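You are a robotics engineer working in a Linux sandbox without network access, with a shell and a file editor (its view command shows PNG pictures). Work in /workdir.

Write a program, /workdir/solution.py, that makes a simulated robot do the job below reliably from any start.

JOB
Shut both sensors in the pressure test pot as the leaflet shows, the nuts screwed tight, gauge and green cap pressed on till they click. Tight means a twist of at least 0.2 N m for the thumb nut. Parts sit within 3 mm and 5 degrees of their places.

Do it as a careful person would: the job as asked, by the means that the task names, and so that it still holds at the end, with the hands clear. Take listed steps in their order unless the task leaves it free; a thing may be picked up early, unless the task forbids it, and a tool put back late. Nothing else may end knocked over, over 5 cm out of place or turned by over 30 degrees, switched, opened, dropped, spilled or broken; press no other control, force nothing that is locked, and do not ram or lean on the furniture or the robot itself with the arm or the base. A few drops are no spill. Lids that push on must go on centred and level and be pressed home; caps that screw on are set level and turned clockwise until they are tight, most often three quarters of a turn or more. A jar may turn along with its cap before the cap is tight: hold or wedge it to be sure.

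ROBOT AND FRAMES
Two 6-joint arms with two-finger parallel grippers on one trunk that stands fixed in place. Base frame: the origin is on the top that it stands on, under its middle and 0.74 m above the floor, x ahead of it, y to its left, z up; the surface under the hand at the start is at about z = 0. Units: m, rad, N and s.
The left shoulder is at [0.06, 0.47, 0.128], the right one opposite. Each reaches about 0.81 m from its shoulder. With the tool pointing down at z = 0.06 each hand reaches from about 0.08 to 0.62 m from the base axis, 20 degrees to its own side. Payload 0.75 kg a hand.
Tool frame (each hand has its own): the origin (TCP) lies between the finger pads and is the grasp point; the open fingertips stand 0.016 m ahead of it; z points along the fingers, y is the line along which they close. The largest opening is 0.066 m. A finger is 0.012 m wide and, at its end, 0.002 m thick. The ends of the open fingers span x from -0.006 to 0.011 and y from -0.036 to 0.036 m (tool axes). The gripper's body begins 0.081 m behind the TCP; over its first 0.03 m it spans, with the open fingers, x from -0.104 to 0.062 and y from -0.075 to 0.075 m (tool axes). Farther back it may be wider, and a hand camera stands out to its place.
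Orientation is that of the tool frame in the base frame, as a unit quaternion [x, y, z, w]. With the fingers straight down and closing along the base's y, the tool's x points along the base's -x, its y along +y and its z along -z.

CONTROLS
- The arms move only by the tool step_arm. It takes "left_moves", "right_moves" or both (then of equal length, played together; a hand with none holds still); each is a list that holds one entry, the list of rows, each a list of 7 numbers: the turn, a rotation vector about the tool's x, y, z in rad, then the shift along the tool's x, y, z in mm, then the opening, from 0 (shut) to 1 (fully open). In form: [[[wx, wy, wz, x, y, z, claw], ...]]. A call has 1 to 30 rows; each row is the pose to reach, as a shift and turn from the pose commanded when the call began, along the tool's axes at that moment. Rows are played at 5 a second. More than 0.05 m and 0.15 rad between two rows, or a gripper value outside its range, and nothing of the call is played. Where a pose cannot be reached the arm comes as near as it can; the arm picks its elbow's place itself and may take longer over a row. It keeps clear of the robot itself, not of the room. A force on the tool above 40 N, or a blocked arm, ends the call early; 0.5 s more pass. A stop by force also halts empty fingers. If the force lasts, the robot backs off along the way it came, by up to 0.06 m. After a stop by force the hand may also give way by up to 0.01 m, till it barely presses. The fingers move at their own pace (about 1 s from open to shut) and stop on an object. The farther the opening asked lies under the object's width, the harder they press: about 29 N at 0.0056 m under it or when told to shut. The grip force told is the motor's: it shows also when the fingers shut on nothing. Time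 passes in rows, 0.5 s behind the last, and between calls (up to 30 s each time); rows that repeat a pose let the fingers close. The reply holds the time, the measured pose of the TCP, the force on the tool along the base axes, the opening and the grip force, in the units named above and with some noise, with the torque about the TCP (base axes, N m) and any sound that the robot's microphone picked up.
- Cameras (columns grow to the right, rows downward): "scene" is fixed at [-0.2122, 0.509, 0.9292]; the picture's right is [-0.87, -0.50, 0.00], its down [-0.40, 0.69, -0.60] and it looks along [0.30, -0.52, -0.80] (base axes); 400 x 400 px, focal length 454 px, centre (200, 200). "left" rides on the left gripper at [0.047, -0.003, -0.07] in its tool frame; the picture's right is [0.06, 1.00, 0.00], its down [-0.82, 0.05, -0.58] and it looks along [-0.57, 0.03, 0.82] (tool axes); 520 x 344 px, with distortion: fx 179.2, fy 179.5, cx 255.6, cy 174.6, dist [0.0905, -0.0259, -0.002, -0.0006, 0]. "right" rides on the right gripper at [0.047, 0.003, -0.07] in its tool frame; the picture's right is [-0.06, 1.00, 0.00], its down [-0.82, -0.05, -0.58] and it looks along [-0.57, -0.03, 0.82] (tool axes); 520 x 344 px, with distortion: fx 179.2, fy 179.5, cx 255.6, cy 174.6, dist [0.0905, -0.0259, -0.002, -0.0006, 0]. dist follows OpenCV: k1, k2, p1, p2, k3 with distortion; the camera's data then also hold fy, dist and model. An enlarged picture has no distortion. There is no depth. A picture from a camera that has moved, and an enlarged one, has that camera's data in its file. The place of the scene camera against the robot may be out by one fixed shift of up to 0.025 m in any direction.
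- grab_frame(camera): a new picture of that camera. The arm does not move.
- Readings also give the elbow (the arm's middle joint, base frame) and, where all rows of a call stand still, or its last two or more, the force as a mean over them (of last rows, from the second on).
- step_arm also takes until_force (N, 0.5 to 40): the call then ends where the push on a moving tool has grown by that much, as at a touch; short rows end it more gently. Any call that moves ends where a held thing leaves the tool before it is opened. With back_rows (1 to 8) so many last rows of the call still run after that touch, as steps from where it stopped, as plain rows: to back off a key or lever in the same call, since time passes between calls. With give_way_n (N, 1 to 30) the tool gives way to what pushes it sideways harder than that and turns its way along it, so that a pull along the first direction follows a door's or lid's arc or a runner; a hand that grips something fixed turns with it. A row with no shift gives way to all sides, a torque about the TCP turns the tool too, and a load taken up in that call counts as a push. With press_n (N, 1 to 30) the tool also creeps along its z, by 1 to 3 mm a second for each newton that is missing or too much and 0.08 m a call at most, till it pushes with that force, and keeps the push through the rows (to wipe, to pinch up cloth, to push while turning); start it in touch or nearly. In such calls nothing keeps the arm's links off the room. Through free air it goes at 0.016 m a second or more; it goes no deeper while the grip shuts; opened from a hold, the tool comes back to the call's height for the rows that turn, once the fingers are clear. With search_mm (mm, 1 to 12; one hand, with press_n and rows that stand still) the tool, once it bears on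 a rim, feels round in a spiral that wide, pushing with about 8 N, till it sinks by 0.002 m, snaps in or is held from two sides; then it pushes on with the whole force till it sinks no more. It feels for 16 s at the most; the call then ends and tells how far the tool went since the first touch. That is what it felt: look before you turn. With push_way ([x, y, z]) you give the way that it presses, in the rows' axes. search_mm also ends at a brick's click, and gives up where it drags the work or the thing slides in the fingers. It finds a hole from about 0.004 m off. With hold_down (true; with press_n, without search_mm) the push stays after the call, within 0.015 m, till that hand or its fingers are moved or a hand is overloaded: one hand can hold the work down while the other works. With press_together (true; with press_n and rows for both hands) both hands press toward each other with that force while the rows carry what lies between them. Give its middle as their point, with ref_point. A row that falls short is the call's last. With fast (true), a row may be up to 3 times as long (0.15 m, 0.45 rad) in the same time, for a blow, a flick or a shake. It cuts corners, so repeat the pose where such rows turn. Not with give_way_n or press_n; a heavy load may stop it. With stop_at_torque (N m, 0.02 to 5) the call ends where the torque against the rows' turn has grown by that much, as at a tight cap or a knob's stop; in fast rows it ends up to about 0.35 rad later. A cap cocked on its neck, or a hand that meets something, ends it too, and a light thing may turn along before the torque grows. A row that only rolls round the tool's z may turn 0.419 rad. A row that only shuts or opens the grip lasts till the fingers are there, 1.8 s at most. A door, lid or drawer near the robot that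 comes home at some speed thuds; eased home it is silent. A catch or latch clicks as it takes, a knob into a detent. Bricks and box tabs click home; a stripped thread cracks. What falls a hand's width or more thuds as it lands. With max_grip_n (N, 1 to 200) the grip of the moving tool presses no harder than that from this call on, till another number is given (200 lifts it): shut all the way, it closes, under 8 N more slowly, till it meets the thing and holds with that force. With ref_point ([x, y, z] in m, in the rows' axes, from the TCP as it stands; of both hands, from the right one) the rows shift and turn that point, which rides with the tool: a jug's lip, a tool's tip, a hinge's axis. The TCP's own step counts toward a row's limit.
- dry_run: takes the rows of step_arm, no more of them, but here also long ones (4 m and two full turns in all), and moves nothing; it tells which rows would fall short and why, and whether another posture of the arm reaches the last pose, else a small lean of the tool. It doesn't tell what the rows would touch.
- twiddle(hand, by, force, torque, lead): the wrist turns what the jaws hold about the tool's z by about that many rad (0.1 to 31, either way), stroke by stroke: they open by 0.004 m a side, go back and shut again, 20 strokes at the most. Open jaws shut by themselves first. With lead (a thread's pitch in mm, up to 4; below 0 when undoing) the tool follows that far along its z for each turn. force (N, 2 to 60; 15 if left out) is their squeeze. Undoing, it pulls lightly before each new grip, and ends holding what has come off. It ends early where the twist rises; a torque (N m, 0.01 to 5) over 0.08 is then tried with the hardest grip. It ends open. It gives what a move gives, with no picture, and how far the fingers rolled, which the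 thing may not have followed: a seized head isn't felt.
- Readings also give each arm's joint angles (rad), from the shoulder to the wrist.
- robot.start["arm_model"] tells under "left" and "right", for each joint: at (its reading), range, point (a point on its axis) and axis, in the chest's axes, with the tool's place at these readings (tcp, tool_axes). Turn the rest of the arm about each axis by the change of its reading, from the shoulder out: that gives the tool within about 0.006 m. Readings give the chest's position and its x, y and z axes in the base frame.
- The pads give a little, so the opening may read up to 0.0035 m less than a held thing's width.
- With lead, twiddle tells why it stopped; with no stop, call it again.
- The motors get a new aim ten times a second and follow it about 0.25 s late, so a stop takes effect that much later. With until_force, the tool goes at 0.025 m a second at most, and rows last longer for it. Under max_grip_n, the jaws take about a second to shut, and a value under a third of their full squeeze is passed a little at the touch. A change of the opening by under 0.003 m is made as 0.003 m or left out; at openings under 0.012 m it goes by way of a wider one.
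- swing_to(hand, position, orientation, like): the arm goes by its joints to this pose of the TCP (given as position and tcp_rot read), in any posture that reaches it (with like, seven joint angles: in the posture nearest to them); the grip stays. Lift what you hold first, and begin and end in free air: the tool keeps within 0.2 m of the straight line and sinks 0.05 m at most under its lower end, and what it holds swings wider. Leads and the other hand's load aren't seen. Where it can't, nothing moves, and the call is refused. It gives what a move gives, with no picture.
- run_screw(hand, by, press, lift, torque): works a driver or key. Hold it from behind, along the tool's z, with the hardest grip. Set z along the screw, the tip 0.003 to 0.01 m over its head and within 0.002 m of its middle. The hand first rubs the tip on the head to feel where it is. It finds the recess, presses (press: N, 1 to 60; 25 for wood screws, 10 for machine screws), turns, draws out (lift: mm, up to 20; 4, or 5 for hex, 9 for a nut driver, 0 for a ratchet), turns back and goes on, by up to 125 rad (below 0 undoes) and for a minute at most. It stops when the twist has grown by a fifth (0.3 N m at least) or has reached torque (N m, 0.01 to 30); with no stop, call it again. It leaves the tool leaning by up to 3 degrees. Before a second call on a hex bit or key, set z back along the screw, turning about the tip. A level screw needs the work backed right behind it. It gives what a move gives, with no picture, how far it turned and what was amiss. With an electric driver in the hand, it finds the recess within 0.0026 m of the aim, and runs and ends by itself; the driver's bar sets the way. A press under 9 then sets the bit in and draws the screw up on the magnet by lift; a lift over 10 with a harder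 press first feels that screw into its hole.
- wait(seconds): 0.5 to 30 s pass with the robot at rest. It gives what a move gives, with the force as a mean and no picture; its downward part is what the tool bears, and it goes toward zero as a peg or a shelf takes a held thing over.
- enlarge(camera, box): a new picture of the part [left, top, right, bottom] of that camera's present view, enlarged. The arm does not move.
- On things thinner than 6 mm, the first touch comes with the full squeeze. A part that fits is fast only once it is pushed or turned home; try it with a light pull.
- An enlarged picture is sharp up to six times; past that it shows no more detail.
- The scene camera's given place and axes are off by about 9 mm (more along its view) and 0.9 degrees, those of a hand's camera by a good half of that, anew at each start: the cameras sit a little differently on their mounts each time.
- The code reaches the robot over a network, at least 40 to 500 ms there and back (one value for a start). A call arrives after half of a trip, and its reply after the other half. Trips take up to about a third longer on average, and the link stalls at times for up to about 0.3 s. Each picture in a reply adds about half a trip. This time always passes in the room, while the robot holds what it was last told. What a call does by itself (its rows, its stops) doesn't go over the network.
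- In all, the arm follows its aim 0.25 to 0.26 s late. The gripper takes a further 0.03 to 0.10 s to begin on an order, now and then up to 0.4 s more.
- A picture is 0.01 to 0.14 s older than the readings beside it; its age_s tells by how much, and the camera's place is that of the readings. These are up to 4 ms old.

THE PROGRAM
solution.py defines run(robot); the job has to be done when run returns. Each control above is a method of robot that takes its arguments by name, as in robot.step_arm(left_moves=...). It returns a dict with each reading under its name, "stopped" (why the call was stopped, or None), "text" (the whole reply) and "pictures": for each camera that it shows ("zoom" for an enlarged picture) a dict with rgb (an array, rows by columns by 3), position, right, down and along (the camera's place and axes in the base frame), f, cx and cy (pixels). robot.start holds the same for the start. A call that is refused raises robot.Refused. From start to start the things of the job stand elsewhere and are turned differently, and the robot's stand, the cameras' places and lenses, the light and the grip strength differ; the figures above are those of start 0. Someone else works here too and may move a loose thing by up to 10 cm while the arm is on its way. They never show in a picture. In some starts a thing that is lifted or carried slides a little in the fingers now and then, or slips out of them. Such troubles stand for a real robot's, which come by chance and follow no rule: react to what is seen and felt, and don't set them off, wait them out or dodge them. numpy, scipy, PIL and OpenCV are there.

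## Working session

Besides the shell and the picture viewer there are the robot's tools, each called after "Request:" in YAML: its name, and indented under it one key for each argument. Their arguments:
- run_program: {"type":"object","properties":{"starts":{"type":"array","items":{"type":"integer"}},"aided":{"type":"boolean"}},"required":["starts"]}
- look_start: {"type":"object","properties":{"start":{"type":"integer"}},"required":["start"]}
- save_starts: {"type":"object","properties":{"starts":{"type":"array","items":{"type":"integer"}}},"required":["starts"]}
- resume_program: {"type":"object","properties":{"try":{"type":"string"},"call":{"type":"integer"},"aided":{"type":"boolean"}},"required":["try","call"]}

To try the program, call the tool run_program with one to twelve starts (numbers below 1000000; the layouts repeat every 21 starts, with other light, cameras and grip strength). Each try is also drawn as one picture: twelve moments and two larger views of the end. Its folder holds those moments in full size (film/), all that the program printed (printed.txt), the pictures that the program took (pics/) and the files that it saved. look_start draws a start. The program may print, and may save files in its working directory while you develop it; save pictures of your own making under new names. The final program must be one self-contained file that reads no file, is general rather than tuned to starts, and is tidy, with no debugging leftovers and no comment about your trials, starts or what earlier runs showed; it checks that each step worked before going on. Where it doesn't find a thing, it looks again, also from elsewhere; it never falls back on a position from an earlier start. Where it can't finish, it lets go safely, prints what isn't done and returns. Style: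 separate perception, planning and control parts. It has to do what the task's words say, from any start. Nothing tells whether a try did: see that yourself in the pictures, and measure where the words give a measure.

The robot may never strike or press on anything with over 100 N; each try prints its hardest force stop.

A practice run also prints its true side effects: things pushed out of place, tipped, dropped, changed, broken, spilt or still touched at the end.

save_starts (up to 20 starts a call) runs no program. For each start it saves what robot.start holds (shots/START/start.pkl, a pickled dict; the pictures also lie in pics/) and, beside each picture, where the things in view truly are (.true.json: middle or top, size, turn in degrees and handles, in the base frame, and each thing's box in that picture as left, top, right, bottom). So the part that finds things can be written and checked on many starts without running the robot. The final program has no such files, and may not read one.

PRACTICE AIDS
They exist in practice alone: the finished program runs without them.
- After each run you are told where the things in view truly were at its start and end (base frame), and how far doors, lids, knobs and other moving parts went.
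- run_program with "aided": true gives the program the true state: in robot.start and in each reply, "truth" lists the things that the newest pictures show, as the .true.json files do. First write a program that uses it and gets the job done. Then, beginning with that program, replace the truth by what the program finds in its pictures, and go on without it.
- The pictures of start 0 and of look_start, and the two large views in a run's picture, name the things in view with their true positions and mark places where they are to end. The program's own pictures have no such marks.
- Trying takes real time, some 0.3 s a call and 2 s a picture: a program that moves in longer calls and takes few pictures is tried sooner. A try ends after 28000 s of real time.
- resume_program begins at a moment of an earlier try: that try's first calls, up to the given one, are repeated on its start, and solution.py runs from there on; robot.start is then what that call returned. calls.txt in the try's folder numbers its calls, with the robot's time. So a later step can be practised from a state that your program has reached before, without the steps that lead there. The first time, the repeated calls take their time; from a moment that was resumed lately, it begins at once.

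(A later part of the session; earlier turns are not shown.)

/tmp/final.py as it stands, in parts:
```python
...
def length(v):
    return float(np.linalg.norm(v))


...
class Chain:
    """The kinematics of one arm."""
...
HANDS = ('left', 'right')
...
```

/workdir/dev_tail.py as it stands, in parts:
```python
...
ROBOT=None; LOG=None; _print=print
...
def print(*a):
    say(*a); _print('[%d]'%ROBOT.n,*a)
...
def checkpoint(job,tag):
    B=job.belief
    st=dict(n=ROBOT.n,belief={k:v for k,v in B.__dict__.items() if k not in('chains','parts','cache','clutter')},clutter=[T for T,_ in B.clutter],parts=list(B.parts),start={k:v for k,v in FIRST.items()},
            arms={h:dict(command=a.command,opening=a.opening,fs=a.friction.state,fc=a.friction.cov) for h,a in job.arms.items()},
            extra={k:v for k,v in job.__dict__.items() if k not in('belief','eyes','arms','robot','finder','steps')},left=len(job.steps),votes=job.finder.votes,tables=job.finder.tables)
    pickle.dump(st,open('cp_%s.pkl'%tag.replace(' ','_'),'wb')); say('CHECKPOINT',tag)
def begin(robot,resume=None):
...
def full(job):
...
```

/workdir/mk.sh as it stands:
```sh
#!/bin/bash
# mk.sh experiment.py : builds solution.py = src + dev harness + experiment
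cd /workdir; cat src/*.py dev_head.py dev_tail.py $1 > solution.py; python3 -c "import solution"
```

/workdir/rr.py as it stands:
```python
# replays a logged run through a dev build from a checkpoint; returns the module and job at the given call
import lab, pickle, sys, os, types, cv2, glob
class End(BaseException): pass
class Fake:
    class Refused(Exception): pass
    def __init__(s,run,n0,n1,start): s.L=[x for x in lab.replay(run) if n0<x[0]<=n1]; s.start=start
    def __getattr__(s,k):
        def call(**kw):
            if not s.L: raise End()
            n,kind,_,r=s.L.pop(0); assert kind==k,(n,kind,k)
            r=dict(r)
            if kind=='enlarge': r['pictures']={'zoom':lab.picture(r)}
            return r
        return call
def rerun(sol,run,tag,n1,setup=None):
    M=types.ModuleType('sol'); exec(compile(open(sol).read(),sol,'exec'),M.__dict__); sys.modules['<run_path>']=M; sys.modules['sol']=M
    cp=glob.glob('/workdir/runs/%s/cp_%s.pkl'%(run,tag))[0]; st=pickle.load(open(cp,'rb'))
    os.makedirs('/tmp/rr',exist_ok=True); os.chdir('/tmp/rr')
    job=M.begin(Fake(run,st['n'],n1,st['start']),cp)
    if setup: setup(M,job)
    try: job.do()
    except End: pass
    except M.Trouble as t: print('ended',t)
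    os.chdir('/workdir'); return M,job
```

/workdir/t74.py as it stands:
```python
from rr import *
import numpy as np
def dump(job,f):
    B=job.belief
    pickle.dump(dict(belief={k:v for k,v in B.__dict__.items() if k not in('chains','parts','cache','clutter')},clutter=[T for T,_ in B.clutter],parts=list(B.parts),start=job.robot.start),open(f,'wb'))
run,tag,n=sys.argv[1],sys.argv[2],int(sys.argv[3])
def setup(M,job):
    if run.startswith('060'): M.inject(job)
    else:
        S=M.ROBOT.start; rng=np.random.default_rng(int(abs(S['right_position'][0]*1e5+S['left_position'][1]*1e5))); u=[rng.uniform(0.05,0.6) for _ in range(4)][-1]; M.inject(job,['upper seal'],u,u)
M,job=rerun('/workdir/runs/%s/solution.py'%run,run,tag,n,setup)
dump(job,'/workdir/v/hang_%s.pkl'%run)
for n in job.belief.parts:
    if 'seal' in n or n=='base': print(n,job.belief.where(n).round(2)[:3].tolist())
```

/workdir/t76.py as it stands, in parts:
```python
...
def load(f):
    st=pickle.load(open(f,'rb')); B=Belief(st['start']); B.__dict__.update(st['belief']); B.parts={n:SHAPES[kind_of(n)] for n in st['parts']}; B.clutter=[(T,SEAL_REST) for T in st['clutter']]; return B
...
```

```bash
cd /workdir && cat src/d_finder.py
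```

```text
# ======================================================================
# Perception: finding parts on the table by their colour and footprint.
# ======================================================================

# Each colour's range against the table: lightness, red against green, blue against green.
COLOURS = {
    'table': ((-0.5, -0.035, -0.05), (0.4, 0.04, 0.04)),
    'grey': ((-0.65, -0.09, 0.055), (1, 0.02, 0.25)),
    'white': ((0.02, -0.09, 0.055), (1, 0.02, 0.25)),
    'black': ((-3, -0.12, -0.1), (-0.62, 0.13, 0.28)),
    'red': ((-2, 0.5, -0.25), (0.5, 2, 0.3)),
    'blue': ((-2, -2, 0.35), (0.6, -0.25, 2)),
    'green': ((-2, -2, -2), (0.4, -0.25, -0.1)),
    'yellow': ((-2, -0.05, -2), (0.8, 0.4, -0.3)),
    'glass': ((-0.8, -0.33, 0.0), (0.3, -0.055, 0.17)),
    'wood': ((-1.1, 0.08, -0.3), (0.3, 0.27, 0.0)),
    'sheen': ((-0.65, -0.12, 0.1), (-0.33, 0.03, 0.3)),
    'pitch': ((-3, -0.2, -0.2), (-1.2, 0.25, 0.3)),
}


class Hue:
    """The colours that some skins may show; `sure` is how much it tells against such a skin if none shows."""

    def __init__(self, skins, colours, sure=1.0):
        self.skins, self.colours, self.sure = skins, colours, sure

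    def covers(self, skin_numbers, *more):
        return np.isin(skin_numbers, [SKIN_NUMBER[skin] for skin in (*self.skins, *more)])


HUES = [Hue(['black'], ['black', 'sheen', 'pitch']), Hue(['white', 'steel', 'steel top'], ['grey'], 0.3),
        Hue(['yellow', 'yellow top', 'brass'], ['yellow']), Hue(['glass'], ['glass'], 0.4),
        *[Hue([colour], [colour]) for colour in ('red', 'blue', 'green')]]


def hues_of(shape):
    return [hue for hue in HUES if any(solid.skin in hue.skins for solid in shape.solids)]


class Footprint:
    """How a part looks from above: a patch of colour at a height, with none of it beyond `margin`.

    `size` is a ring's two radii, or a rectangle's two sides if it has `yaws`. Its
    `marks` are spots of a skin that tell how it is turned. It is sought up to `slant` from straight down."""

    CELL = 2.5

    def __init__(self, colour, height, size, margin, yaws=0, marks=None, slant=50):
        self.colour, self.height, self.marks, self.slant = colour, height, marks, slant
        self.yaws = np.arange(max(yaws, 1)) * np.pi / max(yaws, 1)
        extent = int(((np.hypot(*size) / 2 if yaws else size[1]) + margin + 12) / self.CELL)
        x, y = np.meshgrid(*[np.arange(-extent, extent + 1) * self.CELL] * 2)
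        self.stencils = []
        for yaw in self.yaws:
            if yaws:
                beyond = np.maximum(np.abs(x * np.cos(yaw) + y * np.sin(yaw)) - size[0] / 2,
                                    np.abs(y * np.cos(yaw) - x * np.sin(yaw)) - size[1] / 2)
            else:
                beyond = np.maximum(np.hypot(x, y) - size[1], size[0] - np.hypot(x, y))
            masks = beyond <= 0, (beyond > margin) & (beyond < margin + 9)
            self.stencils.append([(mask / mask.sum()).astype(np.float32) for mask in masks])


FOOTPRINTS = {
    'base': Footprint('grey', 14, (-1, 72), 5, marks=('brass', [INLET + 20 * UP])),
    'lid': Footprint('blue', 13, (16, 71), 5, marks=('hole', [rod + 13.2 * UP for rod in RODS])),
    'barrel': Footprint('glass', 45, (38, 54), 26),
    'upper seal': Footprint('red', 6, (45.5, 54), 4),
    'lower seal': Footprint('black', 12, (45.5, 52.5), 4),
    'cradle': Footprint('yellow', 14, (74, 42), 6, yaws=18),
    'gauge': Footprint('white', 48, (-1, 21), 3, slant=42),
    'sensor': Footprint('black', 27, (62, 12), 6, yaws=18, slant=35),
    'nut': Footprint('yellow', 10, (4, 12), 6, slant=42),
    'cap': Footprint('green', 9, (-1, 6), 6, slant=42),
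}
FEET = {'lower seal': 9.0, 'gauge': 5.0, 'sensor': 4.0}
STOCK = ['base', 'lid', 'upper seal', 'lower seal', 'cradle', 'barrel', 'gauge', 'sensor 1', 'sensor 2',
         'nut 1', 'nut 2', 'nut 3', 'cap']


class Overlook:
    """What a picture shows of the table. Unless it is a whole one, the table's tone has to be given."""

    RANGE = 420.0
    COARSE = 4

    def __init__(self, belief, view, table=None):
        self.view, self.camera = view, belief.where(view.frame)
        self.height = self.camera[2, 3]
        tone = view.tone[::self.COARSE, ::self.COARSE]
        rows, columns = np.indices(tone.shape[:2])
        rays = view.rays(np.c_[columns.ravel(), rows.ravel()] * float(self.COARSE))
        depth, skins, _ = cast(belief.blockers(), self.camera, rays)
        rays = rays @ self.camera[:3, :3].T
        ground = self.camera[:3, 3] - rays * self.height / np.minimum(rays[:, 2:], -1e-3)
        near = np.isinf(depth) & (np.abs(ground[:, :2] - (180, 0)) < (200, 420)).all(axis=1)
        self.table, self.skins = table, skins.reshape(rows.shape)
        if table is None:
            self.table = np.median(tone.reshape(-1, 3)[near if near.sum() > 200 else np.isinf(depth)], axis=0)
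        tops = np.where(np.isinf(depth), 0, self.height + rays[:, 2] * np.minimum(depth, 1e4))
        tops = cv2.dilate(tops.reshape(rows.shape).astype(np.float32), np.ones((3, 3)))
        self.tops = cv2.resize(tops, tuple(view.size), interpolation=cv2.INTER_NEAREST)

    def mask(self, *colours):
        tone = self.view.tone - self.table
        return np.any([np.all((tone > low) & (tone < high), axis=2) for low, high in map(COLOURS.get, colours)], axis=0)

    def stray(self, hue):
        """Where the picture has this hue though nothing known accounts for it."""
        known = cv2.dilate(hue.covers(self.skins, 'robot', 'paper').astype(np.uint8), np.ones((2, 2)))
        known = cv2.resize(known, tuple(self.view.size), interpolation=cv2.INTER_NEAREST)
        return self.mask(*hue.colours) & (known == 0)

    def leads(self, shape):
        """The points at which stray patches of a shape's colours, and of about its size, are seen."""
        stray = np.any([self.stray(hue) for hue in hues_of(shape)], axis=0).astype(np.uint8)
        count, labels, stats, middles = cv2.connectedComponentsWithStats(
            cv2.morphologyEx(stray, cv2.MORPH_OPEN, np.ones((2, 2))))
        rays = self.view.rays(middles) @ self.camera[:3, :3].T
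        for label in range(1, count):
            area = stats[label, cv2.CC_STAT_AREA]
            if area >= 12 and rays[label, 2] < -0.3:
                height = np.median(self.tops[labels == label]) + min(shape.high - shape.low) / 2
                depth = (height - self.height) / rays[label, 2]
                point = self.camera[:3, 3] + depth * rays[label]
                if 0.12 < area * (depth / self.view.f / shape.radius) ** 2 < 5 and self.is_steep(point, 55):
                    yield point

    def read(self, image, points):
        """The image at these points, and whether nothing known hides them."""
        local = apply(inverse(self.camera), points)
        pixels = self.view.pixels(local)
        shown = (local[..., 2] > 20) & self.view.holds(pixels, 1) & (sample(self.tops, pixels) <= points[..., 2] + 1)
        return sample(image.astype(np.float32), pixels) * shown, shown.astype(np.float32)

    def is_steep(self, points, slant):
        """Whether these points are seen within `slant` degrees of straight down."""
        return np.linalg.norm(points[..., :2] - self.camera[:2, 3], axis=-1) < np.tan(slant * DEG) * self.height

    def candidates(self, footprint, foot):
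        """The poses at which the picture best matches a footprint, with their scores."""
        steps = np.arange(-self.RANGE, self.RANGE, footprint.CELL)
        x, y = np.meshgrid(steps, steps)
        points = np.dstack([x + self.camera[0, 3], y + self.camera[1, 3], np.full_like(x, footprint.height)])
        coloured, shown = self.read(self.mask(footprint.colour), points)
        ground = self.read(self.mask('table', 'wood') if foot else self.mask('table'), points)[0]
        scores = []
        for patch, border in footprint.stencils:
            inside, seen, outside, bare, rim = (
                cv2.filter2D(image, -1, stencil, borderType=cv2.BORDER_CONSTANT) for image, stencil in
                ((coloured, patch), (shown, patch), (coloured, border), (ground, border), (shown, border)))
            scores.append((inside / np.maximum(seen, 0.7) - outside / np.maximum(rim, 0.3))
                          * (rim > 0.4) * (bare > 0.45 * rim))
        best = np.max(scores, axis=0) * self.is_steep(points, footprint.slant)
        peaks = np.argwhere((best > 0.35) & (best == cv2.dilate(best, np.ones((9, 9)))))
        found = [(best[i, j], pose((*points[i, j, :2], foot))
                  @ turn(z=footprint.yaws[np.argmax([score[i, j] for score in scores])])) for i, j in peaks]
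        return sorted(found, key=lambda candidate: -candidate[0])[:5]

    def mark_votes(self, poses, skin, spots):
        """How well a part's spots fall where the picture shows that skin, for each of these poses."""
        strength = (self.view.tone - self.table) @ SKIN_WEIGHTS[SKIN_NUMBER[skin], :3]
        pixels = self.view.pixels(np.array([apply(inverse(self.camera) @ T, spots) for T in poses]))
        shown = self.view.holds(pixels) & (sample(self.tops, pixels) <= 1)
        values = sample(cv2.GaussianBlur(strength, (0, 0), 0.8), pixels)
        if shown.mean() < 0.4:
            return np.zeros(len(poses))
        return ((values - np.median(values[shown])) * shown).sum(axis=1) / len(spots)

    def leaflet_votes(self, poses):
        """How well the leaflet's white face, with table around it, fits each of these poses."""
        face = [(x, -97 + 131 * up, 265 * up) for x in np.linspace(-195, 195, 7) for up in (0.05, 0.3, 0.6, 0.9)]
        around = [(x, -115, 0) for x in np.linspace(-195, 195, 7)]
        around += [(x, -97 + 131 * up, 265 * up) for x in (-228, 228) for up in (0.05, 0.2, 0.4, 0.6)]
        points = np.einsum('nij,kj->nki', poses[:, :3, :3], face + around) + poses[:, None, :3, 3]
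        white, table, free = self.mask('grey'), self.mask('table'), self.tops < 1
        images = (1.5 * white - 1.5 * table - 0.5) * free, (1.2 * table - 0.8 * white) * free
        return np.concatenate([self.read(images[0], some[:, :len(face)])[0].sum(axis=1)
                               + self.read(images[1], some[:, len(face):])[0].sum(axis=1)
                               for some in np.array_split(points, len(points) // 20000 + 1)])


def turned_to_marks(overlooks, T, skin, spots):
    """The pose turned so that the spots fall where the pictures show that skin best, or None."""
    poses = [T @ turn(z=angle) for angle in np.radians(np.arange(0, 360, 1.5))]
    votes = np.sum([overlook.mark_votes(poses, skin, spots) for overlook in overlooks], axis=0)
    return poses[np.argmax(votes)] if votes.max() > 0.2 else None


class Silhouettes:
    """Compares a shape, turned any way, with the stray colours that some pictures show near a point."""

    def __init__(self, overlooks, shape, centre, slack):
        self.overlooks, self.shape, self.centre = overlooks, shape, centre
        cell = max(shape.radius, slack) / 12
        half, reach = int(1.5 * shape.radius / cell), int(slack / cell)
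        self.offsets = np.mgrid[(slice(-reach, reach + 1),) * 3].reshape(3, 2 * reach + 1, -1).T * cell
        margin = 2 * reach + 1
        steps = np.arange(-half - margin, half + margin + 1) * cell
        plane = centre + np.dstack([*np.meshgrid(steps, steps), np.zeros((len(steps), len(steps)))])
        self.rays, self.spots, self.evidence = [], [], []
        for overlook in overlooks:
            sight = unit(overlook.camera[:3, 3] - centre)
            local = apply(inverse(overlook.camera), plane[margin:-margin, margin:-margin])
            self.rays.append(local / local[..., 2:])
            self.spots.append((self.offsets - self.offsets[..., 2:] * sight / sight[2])[..., :2] / cell + half + margin)
            weight = sight[2] * (cell / shape.radius) ** 2 / len(overlooks)
            signs = {hue: overlook.stray(hue) - hue.sure * ~overlook.mask(*hue.colours) for hue in hues_of(shape)}
            blur = 0.4 * cell * overlook.view.f / local[..., 2].mean()
            self.evidence.append({hue: weight * overlook.read(cv2.GaussianBlur(sign, (0, 0), blur), plane)[0]
                                  for hue, sign in signs.items()})

    def match(self, attitude):
        """The best score for the shape turned this way, and its pose: rather low, but not below the table."""
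        T = pose(self.centre) @ attitude @ pose(-self.shape.middle)
        heights = apply(T, self.shape.points)[:, 2].min() + self.offsets[..., 2]
        scores = 0.02 * np.minimum(heights + 4, 0) - 0.0005 * (heights - heights.min())
        for overlook, rays, spots, evidence in zip(self.overlooks, self.rays, self.spots, self.evidence):
            skins = cast([(T, self.shape)], overlook.camera, rays.reshape(-1, 3))[1].reshape(rays.shape[:2])
            for hue, image in evidence.items():
                stencil = hue.covers(skins).astype(np.float32)
                scores = scores + sample(cv2.filter2D(image.astype(np.float32), -1, stencil), spots)
        return scores.max(), pose(self.offsets.reshape(-1, 3)[np.argmax(scores)]) @ T

    def ranked(self, attitudes):
        return sorted(map(self.match, attitudes), key=lambda match: -match[0])


def attitudes_of(name, count):
    """The ways in which a part may lie, with `count` of them to half a turn."""
    steepest = count if kind_of(name) in ('nut', 'cap', 'gauge', 'cradle') else count // 2
    rolls = range(count if kind_of(name) in ('sensor', 'cradle') else 1)
    return [turn(z=way) @ turn(x=tilt) @ turn(z=roll * np.pi / count)
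            for tilt in np.arange(steepest + 1) * np.pi / count for roll in rolls
            for way in np.linspace(0, 2 * np.pi, max(1, round(2 * count * np.sin(tilt))), endpoint=False)]


class Finder:
    """Enters parts into the belief when they are first seen, and drops those that other views deny."""

    VAGUE = 12.0

    def __init__(self, belief, eyes):
        self.belief, self.eyes = belief, eyes
        self.votes, self.tables = {}, {}
        self.first_doubts = belief.cov.copy()

    def missing(self, names=STOCK):
        return [name for name in names if name not in self.belief.parts or self.votes[name] < 2]

    def distrust(self, name):
        """From now on the part counts as missing until it is seen again."""
        self.votes[name] = min(self.votes.get(name, 0), 1)
        self.eyes.denied.discard(name)

    def fit_in_turn(self, view, names, near=False):
        """Fits these parts one after the other. Gives how well the picture bears them out, and the fits."""
        support, fits = 0.0, []
        for name in names:
            fit = Fit(self.belief, view, name, near=near)
            if self.eyes.good(fit):
                fit.accept()
            support += min(fit.count, 60) * (fit.share - 0.3 if self.eyes.good(fit) else min(0.0, fit.share - 0.3))
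            fits.append(fit)
        return support, fits

    def fit_known(self, view):
        """Fits all known parts. While the camera's place is in doubt the first fit may mislead the others,
        so each part is tried first and the best whole is kept, if there is a good one."""
        belief = self.belief
        known = [name for name in STOCK if name in belief.parts]
        firsts = [name for name in known if belief.doubt(view.frame, name)[3:].max() > self.VAGUE]
        if len(firsts) < 2:
            return self.fit_in_turn(view, known)[1]
        mean, cov = belief.mean, belief.cov
        outcomes = [(5.0, [], mean, cov)]
        for first in firsts:
            belief.mean, belief.cov = mean, cov.copy()
            if self.eyes.good(Fit(belief, view, first)):
                support, fits = self.fit_in_turn(view, sorted(known, key=lambda name: name != first))
                outcomes.append((support, fits, belief.mean, belief.cov))
        _, fits, belief.mean, belief.cov = max(outcomes, key=lambda outcome: outcome[0])
        return fits

    def take_stock(self, view, names=STOCK):
        """Checks the parts that are known against a whole picture, and seeks those that are not."""
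        belief, overlook = self.belief, Overlook(self.belief, view)
        for fit in self.fit_known(view):
            plain = fit.count >= 20 and overlook.is_steep(belief.where(fit.name)[:3, 3], 45)
            if self.eyes.good(fit):
                self.votes[fit.name] += 1
            elif plain and fit.share < 0.3 and fit.name in names:
                self.votes[fit.name] -= 1
                if self.votes[fit.name] <= 0:
                    del belief.parts[fit.name]
        overlook = Overlook(belief, view)
        self.tables[view.camera] = overlook.table
        for name in names:
            if name not in belief.parts and (kind_of(name) != 'sensor' or 'holder' in belief.parts):
                if self.seek(overlook, name):
                    self.votes[name] = 1
                    overlook = Overlook(belief, view)
        if 'gauge' in belief.parts and 'holder' not in belief.parts:
            self.seek_holder(overlook)

    def review(self, views):
        """Goes through the pictures again from the present estimate, as large first corrections leave errors.
        Gives the least share of the parts in plain sight that one camera's pictures bear out."""
        belief, mean, share = self.belief, dict(self.belief.mean), 0.0
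        for near in (True, False, True):
            belief.cov = np.pad(self.first_doubts, (0, len(belief.cov) - len(self.first_doubts)))
            belief.mean = belief.mean if near else mean
            for name in belief.parts:
                T, foot = belief.where(name), FEET.get(kind_of(name), 0.0)
                upright = pose((*T[:2, 3], foot if T[2, 3] > foot - 6 else 0.0)) @ turn(z=bearing(T[:3, 0]))
                belief.put(name, upright, spread((0.2, 0.2, 3), (10, 10, 0.4)))
            verdicts, names = {}, sorted(belief.parts, key=lambda name: -self.votes[name])
            for view in self.recalled(views):
                fits = self.fit_in_turn(view, names, near=True)[1] if near else self.fit_known(view)
                verdicts.setdefault(view.camera, []).extend(self.eyes.good(fit) for fit in fits if fit.count >= 25)
            share = min((np.mean(verdict) for verdict in verdicts.values() if verdict), default=0.0)
            if near and share > 0.7:
                break
        return share

    def recalled(self, views):
        """These pictures, each with the arms believed to stand as they did then."""
        belief = self.belief
        joints, openings = dict(belief.joints), belief.openings
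        for view in views + [None]:
            for hand in HANDS:
                belief.move_joints(hand, (view.joints if view else joints)[hand])
            belief.openings = dict(view.openings) if view else openings
            if view:
                yield view

    def seek(self, overlook, name):
        belief, footprint = self.belief, FOOTPRINTS[kind_of(name)]
        for _, T in overlook.candidates(footprint, FEET.get(kind_of(name), 0.0)):
            if self.try_at(overlook, name, T, footprint) and self.has_room(name):
                return self.eyes.confirm(overlook.view, name) or not belief.parts.pop(name)
            belief.parts.pop(name, None)
        return False

    def has_room(self, name):
        """Whether the part is apart from the robot and from the other parts."""
        belief, T = self.belief, self.belief.where(name)
        others = [other for other in belief.parts if other not in (name, 'holder', 'leaflet')]
        bodies = MAST + [belief.limbs(hand, belief.joints[hand])[0] for hand in HANDS]
        bodies += [(belief.where(other), belief.parts[other]) for other in others]
        return all(gap_between(T, belief.parts[name], *body, 1.0) > -2 for body in bodies)

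    def try_at(self, overlook, name, T, footprint):
        """Enters the part at about T if its outline is there."""
        belief, view = self.belief, overlook.view
        doubt = spread((0.2, 0.2, 5), (30, 30, 4 if T[2, 3] else 0.4))
        for slack in (5.0, 2.0):
            belief.put(name, T, doubt)
            cov = belief.cov.copy()
            belief.tie(view.frame, name, slack)
            fit = Fit(belief, view, name)
            T = T @ step_pose(fit.step * (0, 0, 1, 1, 1, 0))
            belief.cov = cov
            if footprint.marks and slack > 2:
                T = turned_to_marks([overlook], T, *footprint.marks)
            if T is None or fit.count < 12:
                return False
        if not self.eyes.good(fit) or (footprint.marks and fit.marked < 0.4):
            return False
        belief.put(name, T, doubt)
        belief.tie(view.frame, name, 2.0)
        return True

    def leads(self, view, name):
        """The points at which a whole picture may show a part that is missing, the likeliest first."""
        belief, shape = self.belief, SHAPES[kind_of(name)]
        self.take_stock(view, [name])
        matches = [(0.3, belief.where(name))] if belief.parts.pop(name, None) else []
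        overlook = Overlook(belief, view)
        matches += [Silhouettes([overlook], shape, point, 0.6 * shape.radius).ranked(attitudes_of(name, 4))[0]
                    for point in overlook.leads(shape)]
        return [apply(T, shape.middle) for score, T in sorted(matches, key=lambda match: -match[0]) if score > 0.13]

    def identify(self, name, views, point):
        """Enters a part in whatever pose these close pictures of a point show it; tells whether they do."""
        belief, shape, marks = self.belief, SHAPES[kind_of(name)], FOOTPRINTS[kind_of(name)].marks
        overlooks = [Overlook(belief, view, self.tables[view.camera]) for view in self.recalled(views)]
        for count, slack in ((4, 15 + 0.6 * shape.radius), (8, 0.5 * shape.radius)):
            matches = Silhouettes(overlooks, shape, point, slack).ranked(attitudes_of(name, count))
            point = apply(matches[0][1], shape.middle)
        poses = []
        for score, T in matches:
            if score > 0.75 * matches[0][0] and all(length(T[:3, :3] - other[:3, :3]) > 0.8 for other in poses):
                poses.append(T)
        mean, cov, outcomes = dict(belief.mean), belief.cov, []
        for T in poses[:8]:
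            for first, doubt in enumerate((9, 7, 5, 3)):
                belief.mean, belief.cov = dict(mean), cov.copy()
                belief.put(name, T, doubt * spread(1, shape.radius / 80))
                order = views[first % len(views):] + views[:first % len(views)]
                fits = [self.fit_in_turn(view, [name])[1][0] for view in self.recalled(order)]
                T = belief.where(name)
                turned = turned_to_marks(overlooks, T, *marks) if marks and first == 1 else None
                T = T if turned is None else turned
            support = sum(fit.count * (fit.share - 0.45) for fit in fits)
            outcomes.append((support, sum(map(self.eyes.good, fits)), belief.mean, belief.cov))
        _, good, belief.mean, belief.cov = max(outcomes, key=lambda outcome: outcome[0], default=(0, 0, mean, cov))
        self.votes[name] = good
        if good < 2:
            belief.parts.pop(name, None)
        return good >= 2

    def seek_holder(self, overlook):
        """Enters the wooden holder and the sensors, which stand in it beside the gauge."""
        belief = self.belief
        backs = [(x - 46, y, 29) for x in (-57, -47, -15, -5) for y in (-17, 17)]
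        T = turned_to_marks([overlook], belief.where('gauge'), 'black', backs)
        if T is None or not overlook.is_steep(T[:3, 3], 42):
            return
        places = {'holder': shift(-46, 0, -5), 'sensor 1': shift(-77, 17, -1), 'sensor 2': shift(-77, -17, -1)}
        for name, place in places.items():
            belief.put(name, inverse(belief.where('gauge')) @ T @ place, spread((0.2, 0.2, 3), (1.5, 3, 1)), 'gauge')
            belief.attach(name, None)
        found = all(self.eyes.confirm(overlook.view, name) for name in ('sensor 1', 'sensor 2'))
        for name in places:
            self.votes[name] = 1
            if not found:
                del belief.parts[name]

    def place_leaflet(self, views):
        """Enters the leaflet where these pictures agree that it is; the last one shows it best."""
        grid = itertools.product(np.arange(-330, 640, 25), np.arange(-300, 301, 25), np.radians(np.arange(-40, 41, 10)))
        steps = np.array([(x, y, yaw + np.copysign(np.pi / 2, 150 - x)) for x, y, yaw in grid if abs(x - 150) > 220])
        overlooks = [Overlook(self.belief, view) for view in self.recalled(views)]
        for _ in range(2):
            poses = np.array([shift(x, y) @ turn(z=yaw) for x, y, yaw in steps])
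            votes = sum(overlook.leaflet_votes(poses) for overlook in overlooks)
            steps = steps[np.argmax(votes)] + list(itertools.product(
                np.arange(-24, 25, 6), np.arange(-40, 41, 10), np.radians(np.arange(-10, 11, 2))))
        if votes.max() > 15:
            self.belief.put('leaflet', poses[np.argmax(votes)], spread((0.3, 0.3, 3), (25, 8, 1)))
            self.eyes.confirm(views[-1], 'leaflet')
```

```bash
cd /workdir && cat >> t74.py <<'EOF'
os.chdir('/workdir/v'); M.ROBOT.n=n; M.checkpoint(job,'hang_'+run); print('steps left',len(job.steps),job.steps[0][0], {h:(a.opening,a.width) for h,a in job.arms.items()})
EOF
(python3 t74.py 060_start3 21 161 > /tmp/a1.txt 2>&1 &
python3 t74.py 055_start5 16 334 > /tmp/a2.txt 2>&1 &
python3 t74.py 055_start8 16 474 > /tmp/a3.txt 2>&1 & wait); tail -n 5 /tmp/a?.txt; ls v/cp_*; cat x.py; grep -n "def full\|def finish" -A14 dev_head.py dev_tail.py; sed -n 158,164p runs/060_start3/calls.txt | cut -c1-150
```

```text
==> /tmp/a1.txt <==
                                                                 ~~~^^^^^^^^^^^^^^^^^^
  File "/workdir/runs/060_start3/solution.py", line 2646, in say
    _print('[%d|%.0fs]'%(ROBOT.n,ROBOT.t),*a,file=LOG,flush=True)
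           ~~~~~~~~~~~~^~~~~~~~~~~~~~~~~~
TypeError: %d format: a real number is required, not str

==> /tmp/a2.txt <==
                                                                 ~~~^^^^^^^^^^^^^^^^^^
  File "/workdir/runs/055_start5/solution.py", line 2610, in say
    _print('[%d|%.0fs]'%(ROBOT.n,ROBOT.t),*a,file=LOG,flush=True)
           ~~~~~~~~~~~~^~~~~~~~~~~~~~~~~~
TypeError: %d format: a real number is required, not str

==> /tmp/a3.txt <==
                                                                 ~~~^^^^^^^^^^^^^^^^^^
  File "/workdir/runs/055_start8/solution.py", line 2610, in say
    _print('[%d|%.0fs]'%(ROBOT.n,ROBOT.t),*a,file=LOG,flush=True)
           ~~~~~~~~~~~~^~~~~~~~~~~~~~~~~~
TypeError: %d format: a real number is required, not str
v/cp_hang_055_start5.pkl
v/cp_hang_055_start8.pkl
v/cp_hang_060_start3.pkl
def run(robot): full(begin(robot))
dev_tail.py:121:def finish(job,rep=True):
dev_tail.py-122-    if rep: report(job)
dev_tail.py-123-    pickle.dump(ROBOT.log,open('log.pkl','wb'))
dev_tail.py:124:def full(job):
dev_tail.py-125-    try:
dev_tail.py-126-        try: job.do()
dev_tail.py-127-        except Exception as t: print('Giving up:',repr(t)); say(traceback.format_exc())
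dev_tail.py-128-        job.retire()
dev_tail.py-129-        print('Not done: %d steps from %s'%(len(job.steps),job.steps[0][0]) if job.steps else 'The pot is shut.')
dev_tail.py-130-    except Exception: print(traceback.format_exc()[-400:]); say(traceback.format_exc())
dev_tail.py-131-    finish(job)
158 355.5 s enlarge
159 362.6 s step_arm
160 363.4 s step_arm
161 363.5 s enlarge
162 371.6 s step_arm
163 371.7 s enlarge
164 376.1 s step_arm
```

```bash
cd /workdir && sed -i 's/M.ROBOT.n=n;/M.ROBOT.n=int(sys.argv[3]);/' t74.py
(python3 t74.py 060_start3 21 161 > /tmp/a1.txt 2>&1 &
python3 t74.py 055_start5 16 334 > /tmp/a2.txt 2>&1 &
python3 t74.py 055_start8 16 474 > /tmp/a3.txt 2>&1 & wait); tail -n 4 /tmp/a?.txt | cut -c1-220
cat > e25.py <<'EOF'
def run(robot):
    best=None
    for f in ('060_start3','055_start5','055_start8'):
        f='/workdir/v/cp_hang_%s.pkl'%f; st=pickle.load(open(f,'rb'))
        d=sum(length(np.array(robot.start[h+'_joint angles'])[Chain.JOINTS]-st['belief']['joints'][h]) for h in HANDS)
        if best is None or d<best[0]: best=(d,f)
    job=begin(robot,best[1]); print('resume',best)
    job.steps=job.steps[:2]; full(job)
EOF
./mk.sh e25.py; head -30 dev_head.py
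```

```text
==> /tmp/a1.txt <==
upper seal [[1.0, -0.01, 0.0, 284.36], [0.01, 1.0, 0.0, 188.76], [-0.0, -0.0, 1.0, -0.73]]
base [[0.09, 1.0, 0.0, 204.65], [-1.0, 0.09, -0.0, -10.09], [-0.0, -0.0, 1.0, -0.02]]
lower seal [[0.72, -0.25, 0.65, 193.05], [0.69, 0.24, -0.68, 36.91], [0.02, 0.94, 0.34, 73.85]]
steps left 21 put in the lower seal {'left': (66.0, 65.9), 'right': (66.0, 65.9)}

==> /tmp/a2.txt <==
base [[-0.23, 0.97, 0.0, 245.76], [-0.97, -0.23, 0.0, -5.72], [0.0, -0.0, 1.0, -0.93]]
lower seal [[1.0, 0.06, 0.01, 246.23], [-0.06, 1.0, -0.01, -5.84], [-0.01, 0.01, 1.0, 11.63]]
upper seal [[-0.99, 0.06, -0.08, 226.46], [-0.09, -0.04, 1.0, 53.71], [0.05, 1.0, 0.05, 78.59]]
steps left 16 put in the upper seal {'left': (66.0, 65.8), 'right': (66.0, 66.10000000000001)}

==> /tmp/a3.txt <==
base [[-0.23, -0.97, 0.0, 153.46], [0.97, -0.23, 0.0, -3.19], [0.0, 0.0, 1.0, 0.28]]
lower seal [[0.97, -0.23, 0.0, 153.21], [0.23, 0.97, 0.02, -3.02], [-0.01, -0.02, 1.0, 13.01]]
upper seal [[0.97, 0.09, -0.23, 122.02], [-0.25, 0.45, -0.86, -70.27], [0.02, 0.89, 0.46, 47.97]]
steps left 16 put in the upper seal {'left': (66.0, 65.60000000000001), 'right': (66.0, 66.0)}


# ---------------------------------------------------------------- dev harness (not part of the final program)
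import pickle, time, os, traceback
np.set_printoptions(precision=2,suppress=True,linewidth=170)
DM=np.array([1/DEG]*3+[1]*3)
TN={'test pot base':'base','lower seal':'lower seal','upper seal':'upper seal','sensor cradle':'cradle','clear barrel':'barrel','pot lid':'lid','thumb nut':'nut','pressure gauge':'gauge','inlet cap':'cap','finished sensor':'sensor','sensor holder':'holder','leaflet':'leaflet'}
def truth_pose(t):
    c=np.array(t['centre'])*1000
    T=shift(c[0],c[1],t['foot_top_z'][0]*1000)@turn(z=t['yaw']*DEG)
    return T@shift(y=15) if TN[t['name']]=='base' else T
class Logged:
    def __init__(s,robot,n=0):
        s._r=robot; s.t=0; s.start=robot.start; s.n=n; s.log=[]; s.truth=list(robot.start.get('truth') or []); s.last=s.truth; s.Refused=robot.Refused
    def __getattr__(s,k):
        f=getattr(s._r,k)
        def call(**kw):
            s.n+=1
            r=f(**kw); s.t=r.get('t',s.t)
            if r.get('truth'): s.truth+=r['truth']; s.last=r['truth']
            q=dict(r); q['pictures']={c:{a:b for a,b in p.items() if a!='rgb'} for c,p in (r.get('pictures') or {}).items()}
            s.log.append((s.n,k,kw,q))
            if r.get('stopped') and 'torque grew' not in r['stopped']: print('STOPPED',r['stopped'][:110])
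            if r.get('heard'): say('HEARD',r['heard'])
            return r
        return call
def patch(cls,name):
    def deco(fn):
        orig=getattr(cls,name)
        setattr(cls,name,lambda self,*a,**k: fn(orig,self,*a,**k))
```

Request:
resume_program:
  try: "060_start3"
  call: 161
  aided: true

```text
start 3: the program ran to its end; ended at 641 s after 115 calls; force stops 0; side effects: none; picture: runs/061_start3/film.png
truly, at the start (base frame, m): test pot base middle [0.186, -0.009, 0.065], turned -88.0 degrees; lower seal middle [0.055, 0.149, 0.012], turned -97.0 degrees; sensor cradle middle [0.045, 0.322, 0.01], turned -110.0 degrees; finished sensor middle [0.049, -0.171, 0.038], turned -103.0 degrees; finished sensor middle [0.083, -0.179, 0.038], turned -103.0 degrees; clear barrel middle [0.221, 0.368, 0.045], turned -116.0 degrees; upper seal middle [0.286, 0.189, 0.004], turned -112.0 degrees; pot lid middle [0.209, -0.203, 0.018], turned -80.0 degrees; thumb nut middle [0.135, -0.343, 0.008], turned -100.0 degrees; thumb nut middle [0.186, -0.368, 0.008], turned -99.0 degrees; thumb nut middle [0.288, -0.345, 0.008], turned -81.0 degrees; pressure gauge middle [0.049, -0.249, 0.027], turned -103.0 degrees; safety goggles middle [0.6, 0.54, 0.037], turned -76.0 degrees; sensor holder middle [0.059, -0.204, 0.008], turned -103.0 degrees; leaflet middle [0.531, -0.084, 0.133], turned -83.0 degrees
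truly, at the end (base frame, m): test pot base middle [0.191, -0.01, 0.065], turned -85.0 degrees; lower seal middle [0.206, -0.008, 0.017], turned 79.0 degrees; sensor cradle middle [0.206, -0.008, 0.036], turned 95.0 degrees; finished sensor middle [0.049, -0.171, 0.038], turned -103.0 degrees; finished sensor middle [0.083, -0.179, 0.038], turned -103.0 degrees; clear barrel middle [0.221, 0.368, 0.045], turned -116.0 degrees; upper seal middle [0.286, 0.189, 0.004], turned -112.0 degrees; pot lid middle [0.209, -0.203, 0.018], turned -80.0 degrees; thumb nut middle [0.135, -0.343, 0.008], turned -100.0 degrees; thumb nut middle [0.186, -0.368, 0.008], turned -99.0 degrees; thumb nut middle [0.288, -0.345, 0.008], turned -81.0 degrees; pressure gauge middle [0.049, -0.249, 0.027], turned -103.0 degrees; safety goggles middle [0.6, 0.54, 0.037], turned -76.0 degrees; sensor holder middle [0.059, -0.204, 0.008], turned -103.0 degrees; leaflet middle [0.531, -0.084, 0.133], turned -83.0 degrees
[161] resume (0.0015833037492994145, '/workdir/v/cp_hang_060_start3.pkl')
[276] The pot is shut.
```

Request:
resume_program:
  try: "055_start5"
  call: 334
  aided: true

```text
start 5: the program ran to its end; ended at 1623 s after 317 calls; force stops 0; side effects: none; picture: runs/062_start5/film.png
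truly, at the start (base frame, m): test pot base middle [0.235, -0.002, 0.065], turned -103.0 degrees; lower seal middle [0.047, 0.129, 0.012], turned -74.0 degrees; sensor cradle middle [0.009, 0.274, 0.01], turned -74.0 degrees; finished sensor middle [0.012, -0.171, 0.038], turned -106.0 degrees; finished sensor middle [0.045, -0.18, 0.038], turned -106.0 degrees; clear barrel middle [0.18, 0.338, 0.045], turned -111.0 degrees; upper seal middle [0.204, 0.187, 0.004], turned -107.0 degrees; pot lid middle [0.227, -0.201, 0.018], turned -87.0 degrees; thumb nut middle [0.127, -0.361, 0.008], turned -87.0 degrees; thumb nut middle [0.339, -0.336, 0.008], turned -120.0 degrees; thumb nut middle [0.182, -0.36, 0.008], turned -123.0 degrees; pressure gauge middle [0.008, -0.248, 0.027], turned -106.0 degrees; inlet cap middle [0.107, -0.324, 0.007], turned -92.0 degrees; leaflet middle [0.479, 0.118, 0.133], turned -88.0 degrees; box of wood screws middle [0.64, -0.55, 0.026], turned -98.0 degrees; seal rest middle [0.047, 0.129, 0.005], turned -74.0 degrees
truly, at the end (base frame, m): test pot base middle [0.235, -0.002, 0.065], turned -103.0 degrees; lower seal middle [0.25, -0.005, 0.017], turned -68.0 degrees; sensor cradle middle [0.249, -0.006, 0.036], turned -103.0 degrees; finished sensor middle [0.24, -0.004, 0.067], turned -103.0 degrees; finished sensor middle [0.258, -0.008, 0.067], turned -103.0 degrees; clear barrel middle [0.25, -0.006, 0.065], turned -116.0 degrees; upper seal middle [0.23, 0.058, 0.08], turned -169.0 degrees; pot lid middle [0.227, -0.201, 0.018], turned -87.0 degrees; thumb nut middle [0.127, -0.361, 0.008], turned -87.0 degrees; thumb nut middle [0.339, -0.336, 0.008], turned -120.0 degrees; thumb nut middle [0.182, -0.36, 0.008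], turned -123.0 degrees; pressure gauge middle [0.008, -0.249, 0.027], turned -106.0 degrees; inlet cap middle [0.107, -0.324, 0.007], turned -92.0 degrees; leaflet middle [0.479, 0.118, 0.133], turned -88.0 degrees; box of wood screws middle [0.64, -0.55, 0.026], turned -98.0 degrees; seal rest middle [0.047, 0.129, 0.005], turned -74.0 degrees
[334] resume (0.0032892998609994344, '/workdir/v/cp_hang_055_start5.pkl')
[335] Trouble: the left hand has no room where it has to go
[392] Trouble: the upper seal is not to be found
[451] Trouble: the upper seal is not to be found
[501] Trouble: the upper seal is not to be found
[518] Trouble: the left hand has no room where it has to go
[578] Trouble: the upper seal is not to be found
[619] Trouble: the upper seal is not to be found
[646] Trouble: the left hand has no room where it has to go
[646] Giving up: Trouble('all tries with the upper seal have failed')
[651] Not done: 2 steps from put in the upper seal
```

Request:
resume_program:
  try: "055_start8"
  call: 474
  aided: true

```text
start 8: the program ran to its end; ended at 1154 s after 93 calls; force stops 0; side effects: none; picture: runs/063_start8/film.png
truly, at the start (base frame, m): test pot base middle [0.173, 0.003, 0.065], turned 104.0 degrees; lower seal middle [0.266, -0.205, 0.012], turned 79.0 degrees; sensor cradle middle [0.246, -0.338, 0.01], turned 102.0 degrees; finished sensor middle [0.295, 0.179, 0.038], turned 75.0 degrees; finished sensor middle [0.262, 0.188, 0.038], turned 75.0 degrees; clear barrel middle [0.11, -0.324, 0.045], turned 128.0 degrees; upper seal middle [0.075, -0.161, 0.004], turned 91.0 degrees; pot lid middle [0.004, 0.19, 0.018], turned 93.0 degrees; thumb nut middle [0.188, 0.235, 0.008], turned 127.0 degrees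; thumb nut middle [-0.08, 0.313, 0.008], turned 113.0 degrees; pressure gauge middle [0.298, 0.257, 0.027], turned 75.0 degrees; inlet cap middle [0.27, 0.325, 0.007], turned 96.0 degrees; sensor holder middle [0.286, 0.212, 0.008], turned 75.0 degrees; seal rest middle [0.266, -0.205, 0.005], turned 79.0 degrees
truly, at the end (base frame, m): test pot base middle [0.173, 0.002, 0.065], turned 104.0 degrees; lower seal middle [0.158, -0.001, 0.017], turned 88.0 degrees; sensor cradle middle [0.158, -0.001, 0.036], turned 104.0 degrees; finished sensor middle [0.168, 0.001, 0.067], turned 104.0 degrees; finished sensor middle [0.149, -0.003, 0.067], turned 104.0 degrees; clear barrel middle [0.158, -0.001, 0.065], turned 106.0 degrees; pot lid middle [0.158, -0.001, 0.126], turned 104.0 degrees; thumb nut middle [0.188, 0.235, 0.008], turned 127.0 degrees; thumb nut middle [0.152, 0.303, 0.008], turned 70.0 degrees; thumb nut middle [-0.08, 0.313, 0.008], turned 113.0 degrees; pressure gauge middle [0.299, 0.257, 0.027], turned 75.0 degrees; inlet cap middle [0.27, 0.325, 0.007], turned 96.0 degrees; sensor holder middle [0.286, 0.212, 0.008], turned 75.0 degrees; seal rest middle [0.264, -0.203, 0.005], turned 82.0 degrees
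[474] resume (0.0016559878545127542, '/workdir/v/cp_hang_055_start8.pkl')
[567] The pot is shut.
```

```bash
cd /workdir && cut -c1-200 runs/062_start5/log.txt | head -30; echo ......; grep -v "look\|peck\|stock\|votes" runs/063_start8/log.txt | cut -c1-220 | head -40
```

```text
[334|0s] resume (0.0032892998609994344, '/workdir/v/cp_hang_055_start5.pkl')
[334|0s] CHECKPOINT 02
[334|0s] ===== put in the upper seal
[334|0s] pick upper seal left at [274.96  70.12  78.14] lean 50 to [246.24  -5.42 103.37]
[335|736s] Trouble: the left hand has no room where it has to go
[335|736s] recover upper seal believed [226.46  53.71  78.59] None truth [([0.23, 0.058, 0.08], 87)]
[339|745s]   stock left 
[339|745s]   votes {'base': 22, 'lower seal': np.int64(8), 'cradle': np.int64(8), 'barrel': np.int64(11), 'lid': 15, 'gauge': 7, 'nut 1': 9, 'nut 2': 9, 'nut 3': 6, 'cap': 8, 'holder': 1, 'sensor 1': 
[347|765s] identify upper seal False 4 lead [237.96  56.23  49.13] at [226.12  57.69  78.78] tilt 87 yaw -175 good 0 truth [([0.23, 0.058, 0.08], 87)]
[349|772s]   stock left 
[349|772s]   votes {'base': 23, 'lower seal': np.int64(8), 'cradle': np.int64(8), 'barrel': np.int64(11), 'lid': 16, 'gauge': 8, 'nut 1': 10, 'nut 2': 10, 'nut 3': 6, 'cap': 9, 'holder': 1, 'sensor 1'
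[357|797s] identify upper seal False 4 lead [232.29  -3.08   5.58] at [227.69   6.11  65.32] tilt 45 yaw 131 good 0 truth [([0.23, 0.058, 0.08], 87)]
[359|804s]   stock left 
[359|804s]   votes {'base': 24, 'lower seal': np.int64(9), 'cradle': np.int64(8), 'barrel': np.int64(12), 'lid': 17, 'gauge': 8, 'nut 1': 11, 'nut 2': 11, 'nut 3': 7, 'cap': 10, 'holder': 1, 'sensor 1
[361|811s]   stock right 
[361|811s]   votes {'base': 25, 'lower seal': np.int64(9), 'cradle': np.int64(9), 'barrel': np.int64(13), 'lid': 18, 'gauge': 9, 'nut 1': 12, 'nut 2': 11, 'nut 3': 7, 'cap': 11, 'holder': 1, 'sensor 1
[363|819s]   stock right 
[363|819s]   votes {'base': 26, 'lower seal': np.int64(9), 'cradle': np.int64(9), 'barrel': np.int64(14), 'lid': 19, 'gauge': 9, 'nut 1': 12, 'nut 2': 11, 'nut 3': 7, 'cap': 11, 'holder': 1, 'sensor 1
[365|823s]   stock left 
[365|823s]   votes {'base': 27, 'lower seal': np.int64(9), 'cradle': np.int64(9), 'barrel': np.int64(14), 'lid': 20, 'gauge': 10, 'nut 1': 13, 'nut 2': 12, 'nut 3': 7, 'cap': 12, 'holder': 1, 'sensor 
[367|828s]   stock left 
[367|828s]   votes {'base': 28, 'lower seal': np.int64(9), 'cradle': np.int64(9), 'barrel': np.int64(14), 'lid': 20, 'gauge': 10, 'nut 1': 13, 'nut 2': 12, 'nut 3': 7, 'cap': 12, 'holder': 1, 'sensor 
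[369|833s]   stock left 
[369|833s]   votes {'base': 29, 'lower seal': np.int64(9), 'cradle': np.int64(9), 'barrel': np.int64(14), 'lid': 21, 'gauge': 10, 'nut 1': 13, 'nut 2': 12, 'nut 3': 7, 'cap': 12, 'holder': 1, 'sensor 
[371|838s]   stock right 
[371|838s]   votes {'base': 30, 'lower seal': np.int64(9), 'cradle': np.int64(9), 'barrel': np.int64(15), 'lid': 22, 'gauge': 11, 'nut 1': 14, 'nut 2': 13, 'nut 3': 7, 'cap': 13, 'holder': 1, 'sensor 
[373|844s]   stock left 
[373|844s]   votes {'base': 31, 'lower seal': np.int64(9), 'cradle': np.int64(9), 'barrel': np.int64(15), 'lid': 22, 'gauge': 11, 'nut 1': 14, 'nut 2': 13, 'nut 3': 7, 'cap': 13, 'holder': 1, 'sensor 
[375|849s]   stock right 
[375|849s]   votes {'base': 32, 'lower seal': np.int64(9), 'cradle': np.int64(9), 'barrel': np.int64(16), 'lid': 23, 'gauge': 12, 'nut 1': 15, 'nut 2': 14, 'nut 3': 8, 'cap': 14, 'holder': 1, 'sensor 
......
[474|0s] resume (0.0016559878545127542, '/workdir/v/cp_hang_055_start8.pkl')
[474|0s] CHECKPOINT 02
[474|0s] ===== put in the upper seal
[474|0s] pick upper seal right at [ 71.2  -67.88  53.82] lean 25 to [153.6   -3.17 104.58]
[490|1014s] held: width 7.2 vs plan [ 0.72 -1.99  0.32  0.12 -0.37  1.84]
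[494|1022s] inspect upper seal [ 0.8  -0.33 35.14] tilt 1.74 change [-0.84 -1.25  0.26 -0.07 -0.44  2.11]
[498|1028s] inspect upper seal [-0.53 -0.27 12.43] tilt 0.46 change [-0.17 -0.34 -2.08  0.38 -0.02 -0.25]
[508|1043s] inspect upper seal [-1.45  2.65  7.22] tilt 0.93 change [ 0.07 -0.63 -0.    0.23 -0.19  0.48]
[515|1058s]   settle 1.0 False tries 7 [ 2.74 -2.43 -0.22] 0.22 deg
[520|1064s] inspect upper seal [ 0.77 -0.38  6.07] tilt 0.62 change [ 0.49 -0.43 -0.1  -0.38 -0.11  0.97]
[520|1064s] release upper seal [ 0.77 -0.38  6.07] F [-0.4, -0.1, 1.5]
[524|1067s] DONE? upper seal [ 0.45 -0.09  0.33] tilt 0.2 yaw 135.0 truth {'centre': [0.158, -0.001, 0.109], 'yaw': -14.0, 'tilt': 0, 'foot_top_z': [0.105, 0.113]}
[524|1067s] CHECKPOINT 01
[524|1067s] ===== put in the lid
[524|1067s] pick lid left at [ -1.45 192.16  33.48] lean 0 to [153.6   -3.06 108.09]
[540|1101s] held: width 21.6 vs plan [ 0.39 -0.45 -0.1   0.17  0.39  0.56]
[543|1108s] inspect lid [-0.2  -1.61 30.4 ] tilt 0.40 change [-0.1   0.06  0.38  0.87  0.62 -0.34]
[547|1111s] inspect lid [-0.4   0.41 21.35] tilt 0.24 change [-0.07 -0.04  0.09  0.17 -0.28 -0.25]
[558|1130s] inspect lid [-1.15  0.48  0.39] tilt 0.40 change [ 0.07 -0.43 -0.18  0.52  0.03 -0.41]
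[558|1130s] release lid [-1.15  0.48  0.39] F [0.0, -4.4, -1.2]
[562|1135s] DONE? lid [-0.23 -0.   -0.04] tilt 0.1 yaw -0.0 truth {'centre': [0.158, -0.001, 0.126], 'yaw': 104.0, 'tilt': 0, 'foot_top_z': [0.108, 0.143]}
[567|1154s] The pot is shut.
[567|1154s] errors base [-5. -2.  0.] lid [-4. -2.  0.] nut 1 [-38.  66.   0.] nut 2 [-3. -3.  0.] cap [-2. -3.  0.] gauge [-3. -3. -0.] holder [-2. -3.  0.] sensor 1 [-5. -2. -0.] leaflet [-16.   1.   0.] nut 3 [-2.  0.
[567|1154s]    left [-0.98 -0.92  1.09  4.83 -0.04  1.17 -0.    0.3  -0.64  0.24  0.51 -0.  ] cam [ 0.36  0.23 -0.75  2.32  7.   -3.33] fr [ 1.02 -0.4  -0.57  0.05 -2.21  0.22] [1.17 1.19 1.19 0.89 1.03 1.44]
[567|1154s]    right [-0.34 -0.57  0.76 -0.41  2.3  -2.1  -0.    0.28 -0.32  0.56 -0.09  0.  ] cam [ 0.01  0.06 -0.25 -1.11 -0.8  -1.58] fr [-2.58  0.14 -1.73  3.33  0.42 -0.01] [1.27 0.91 0.89 1.25 1.1  1.24]
```

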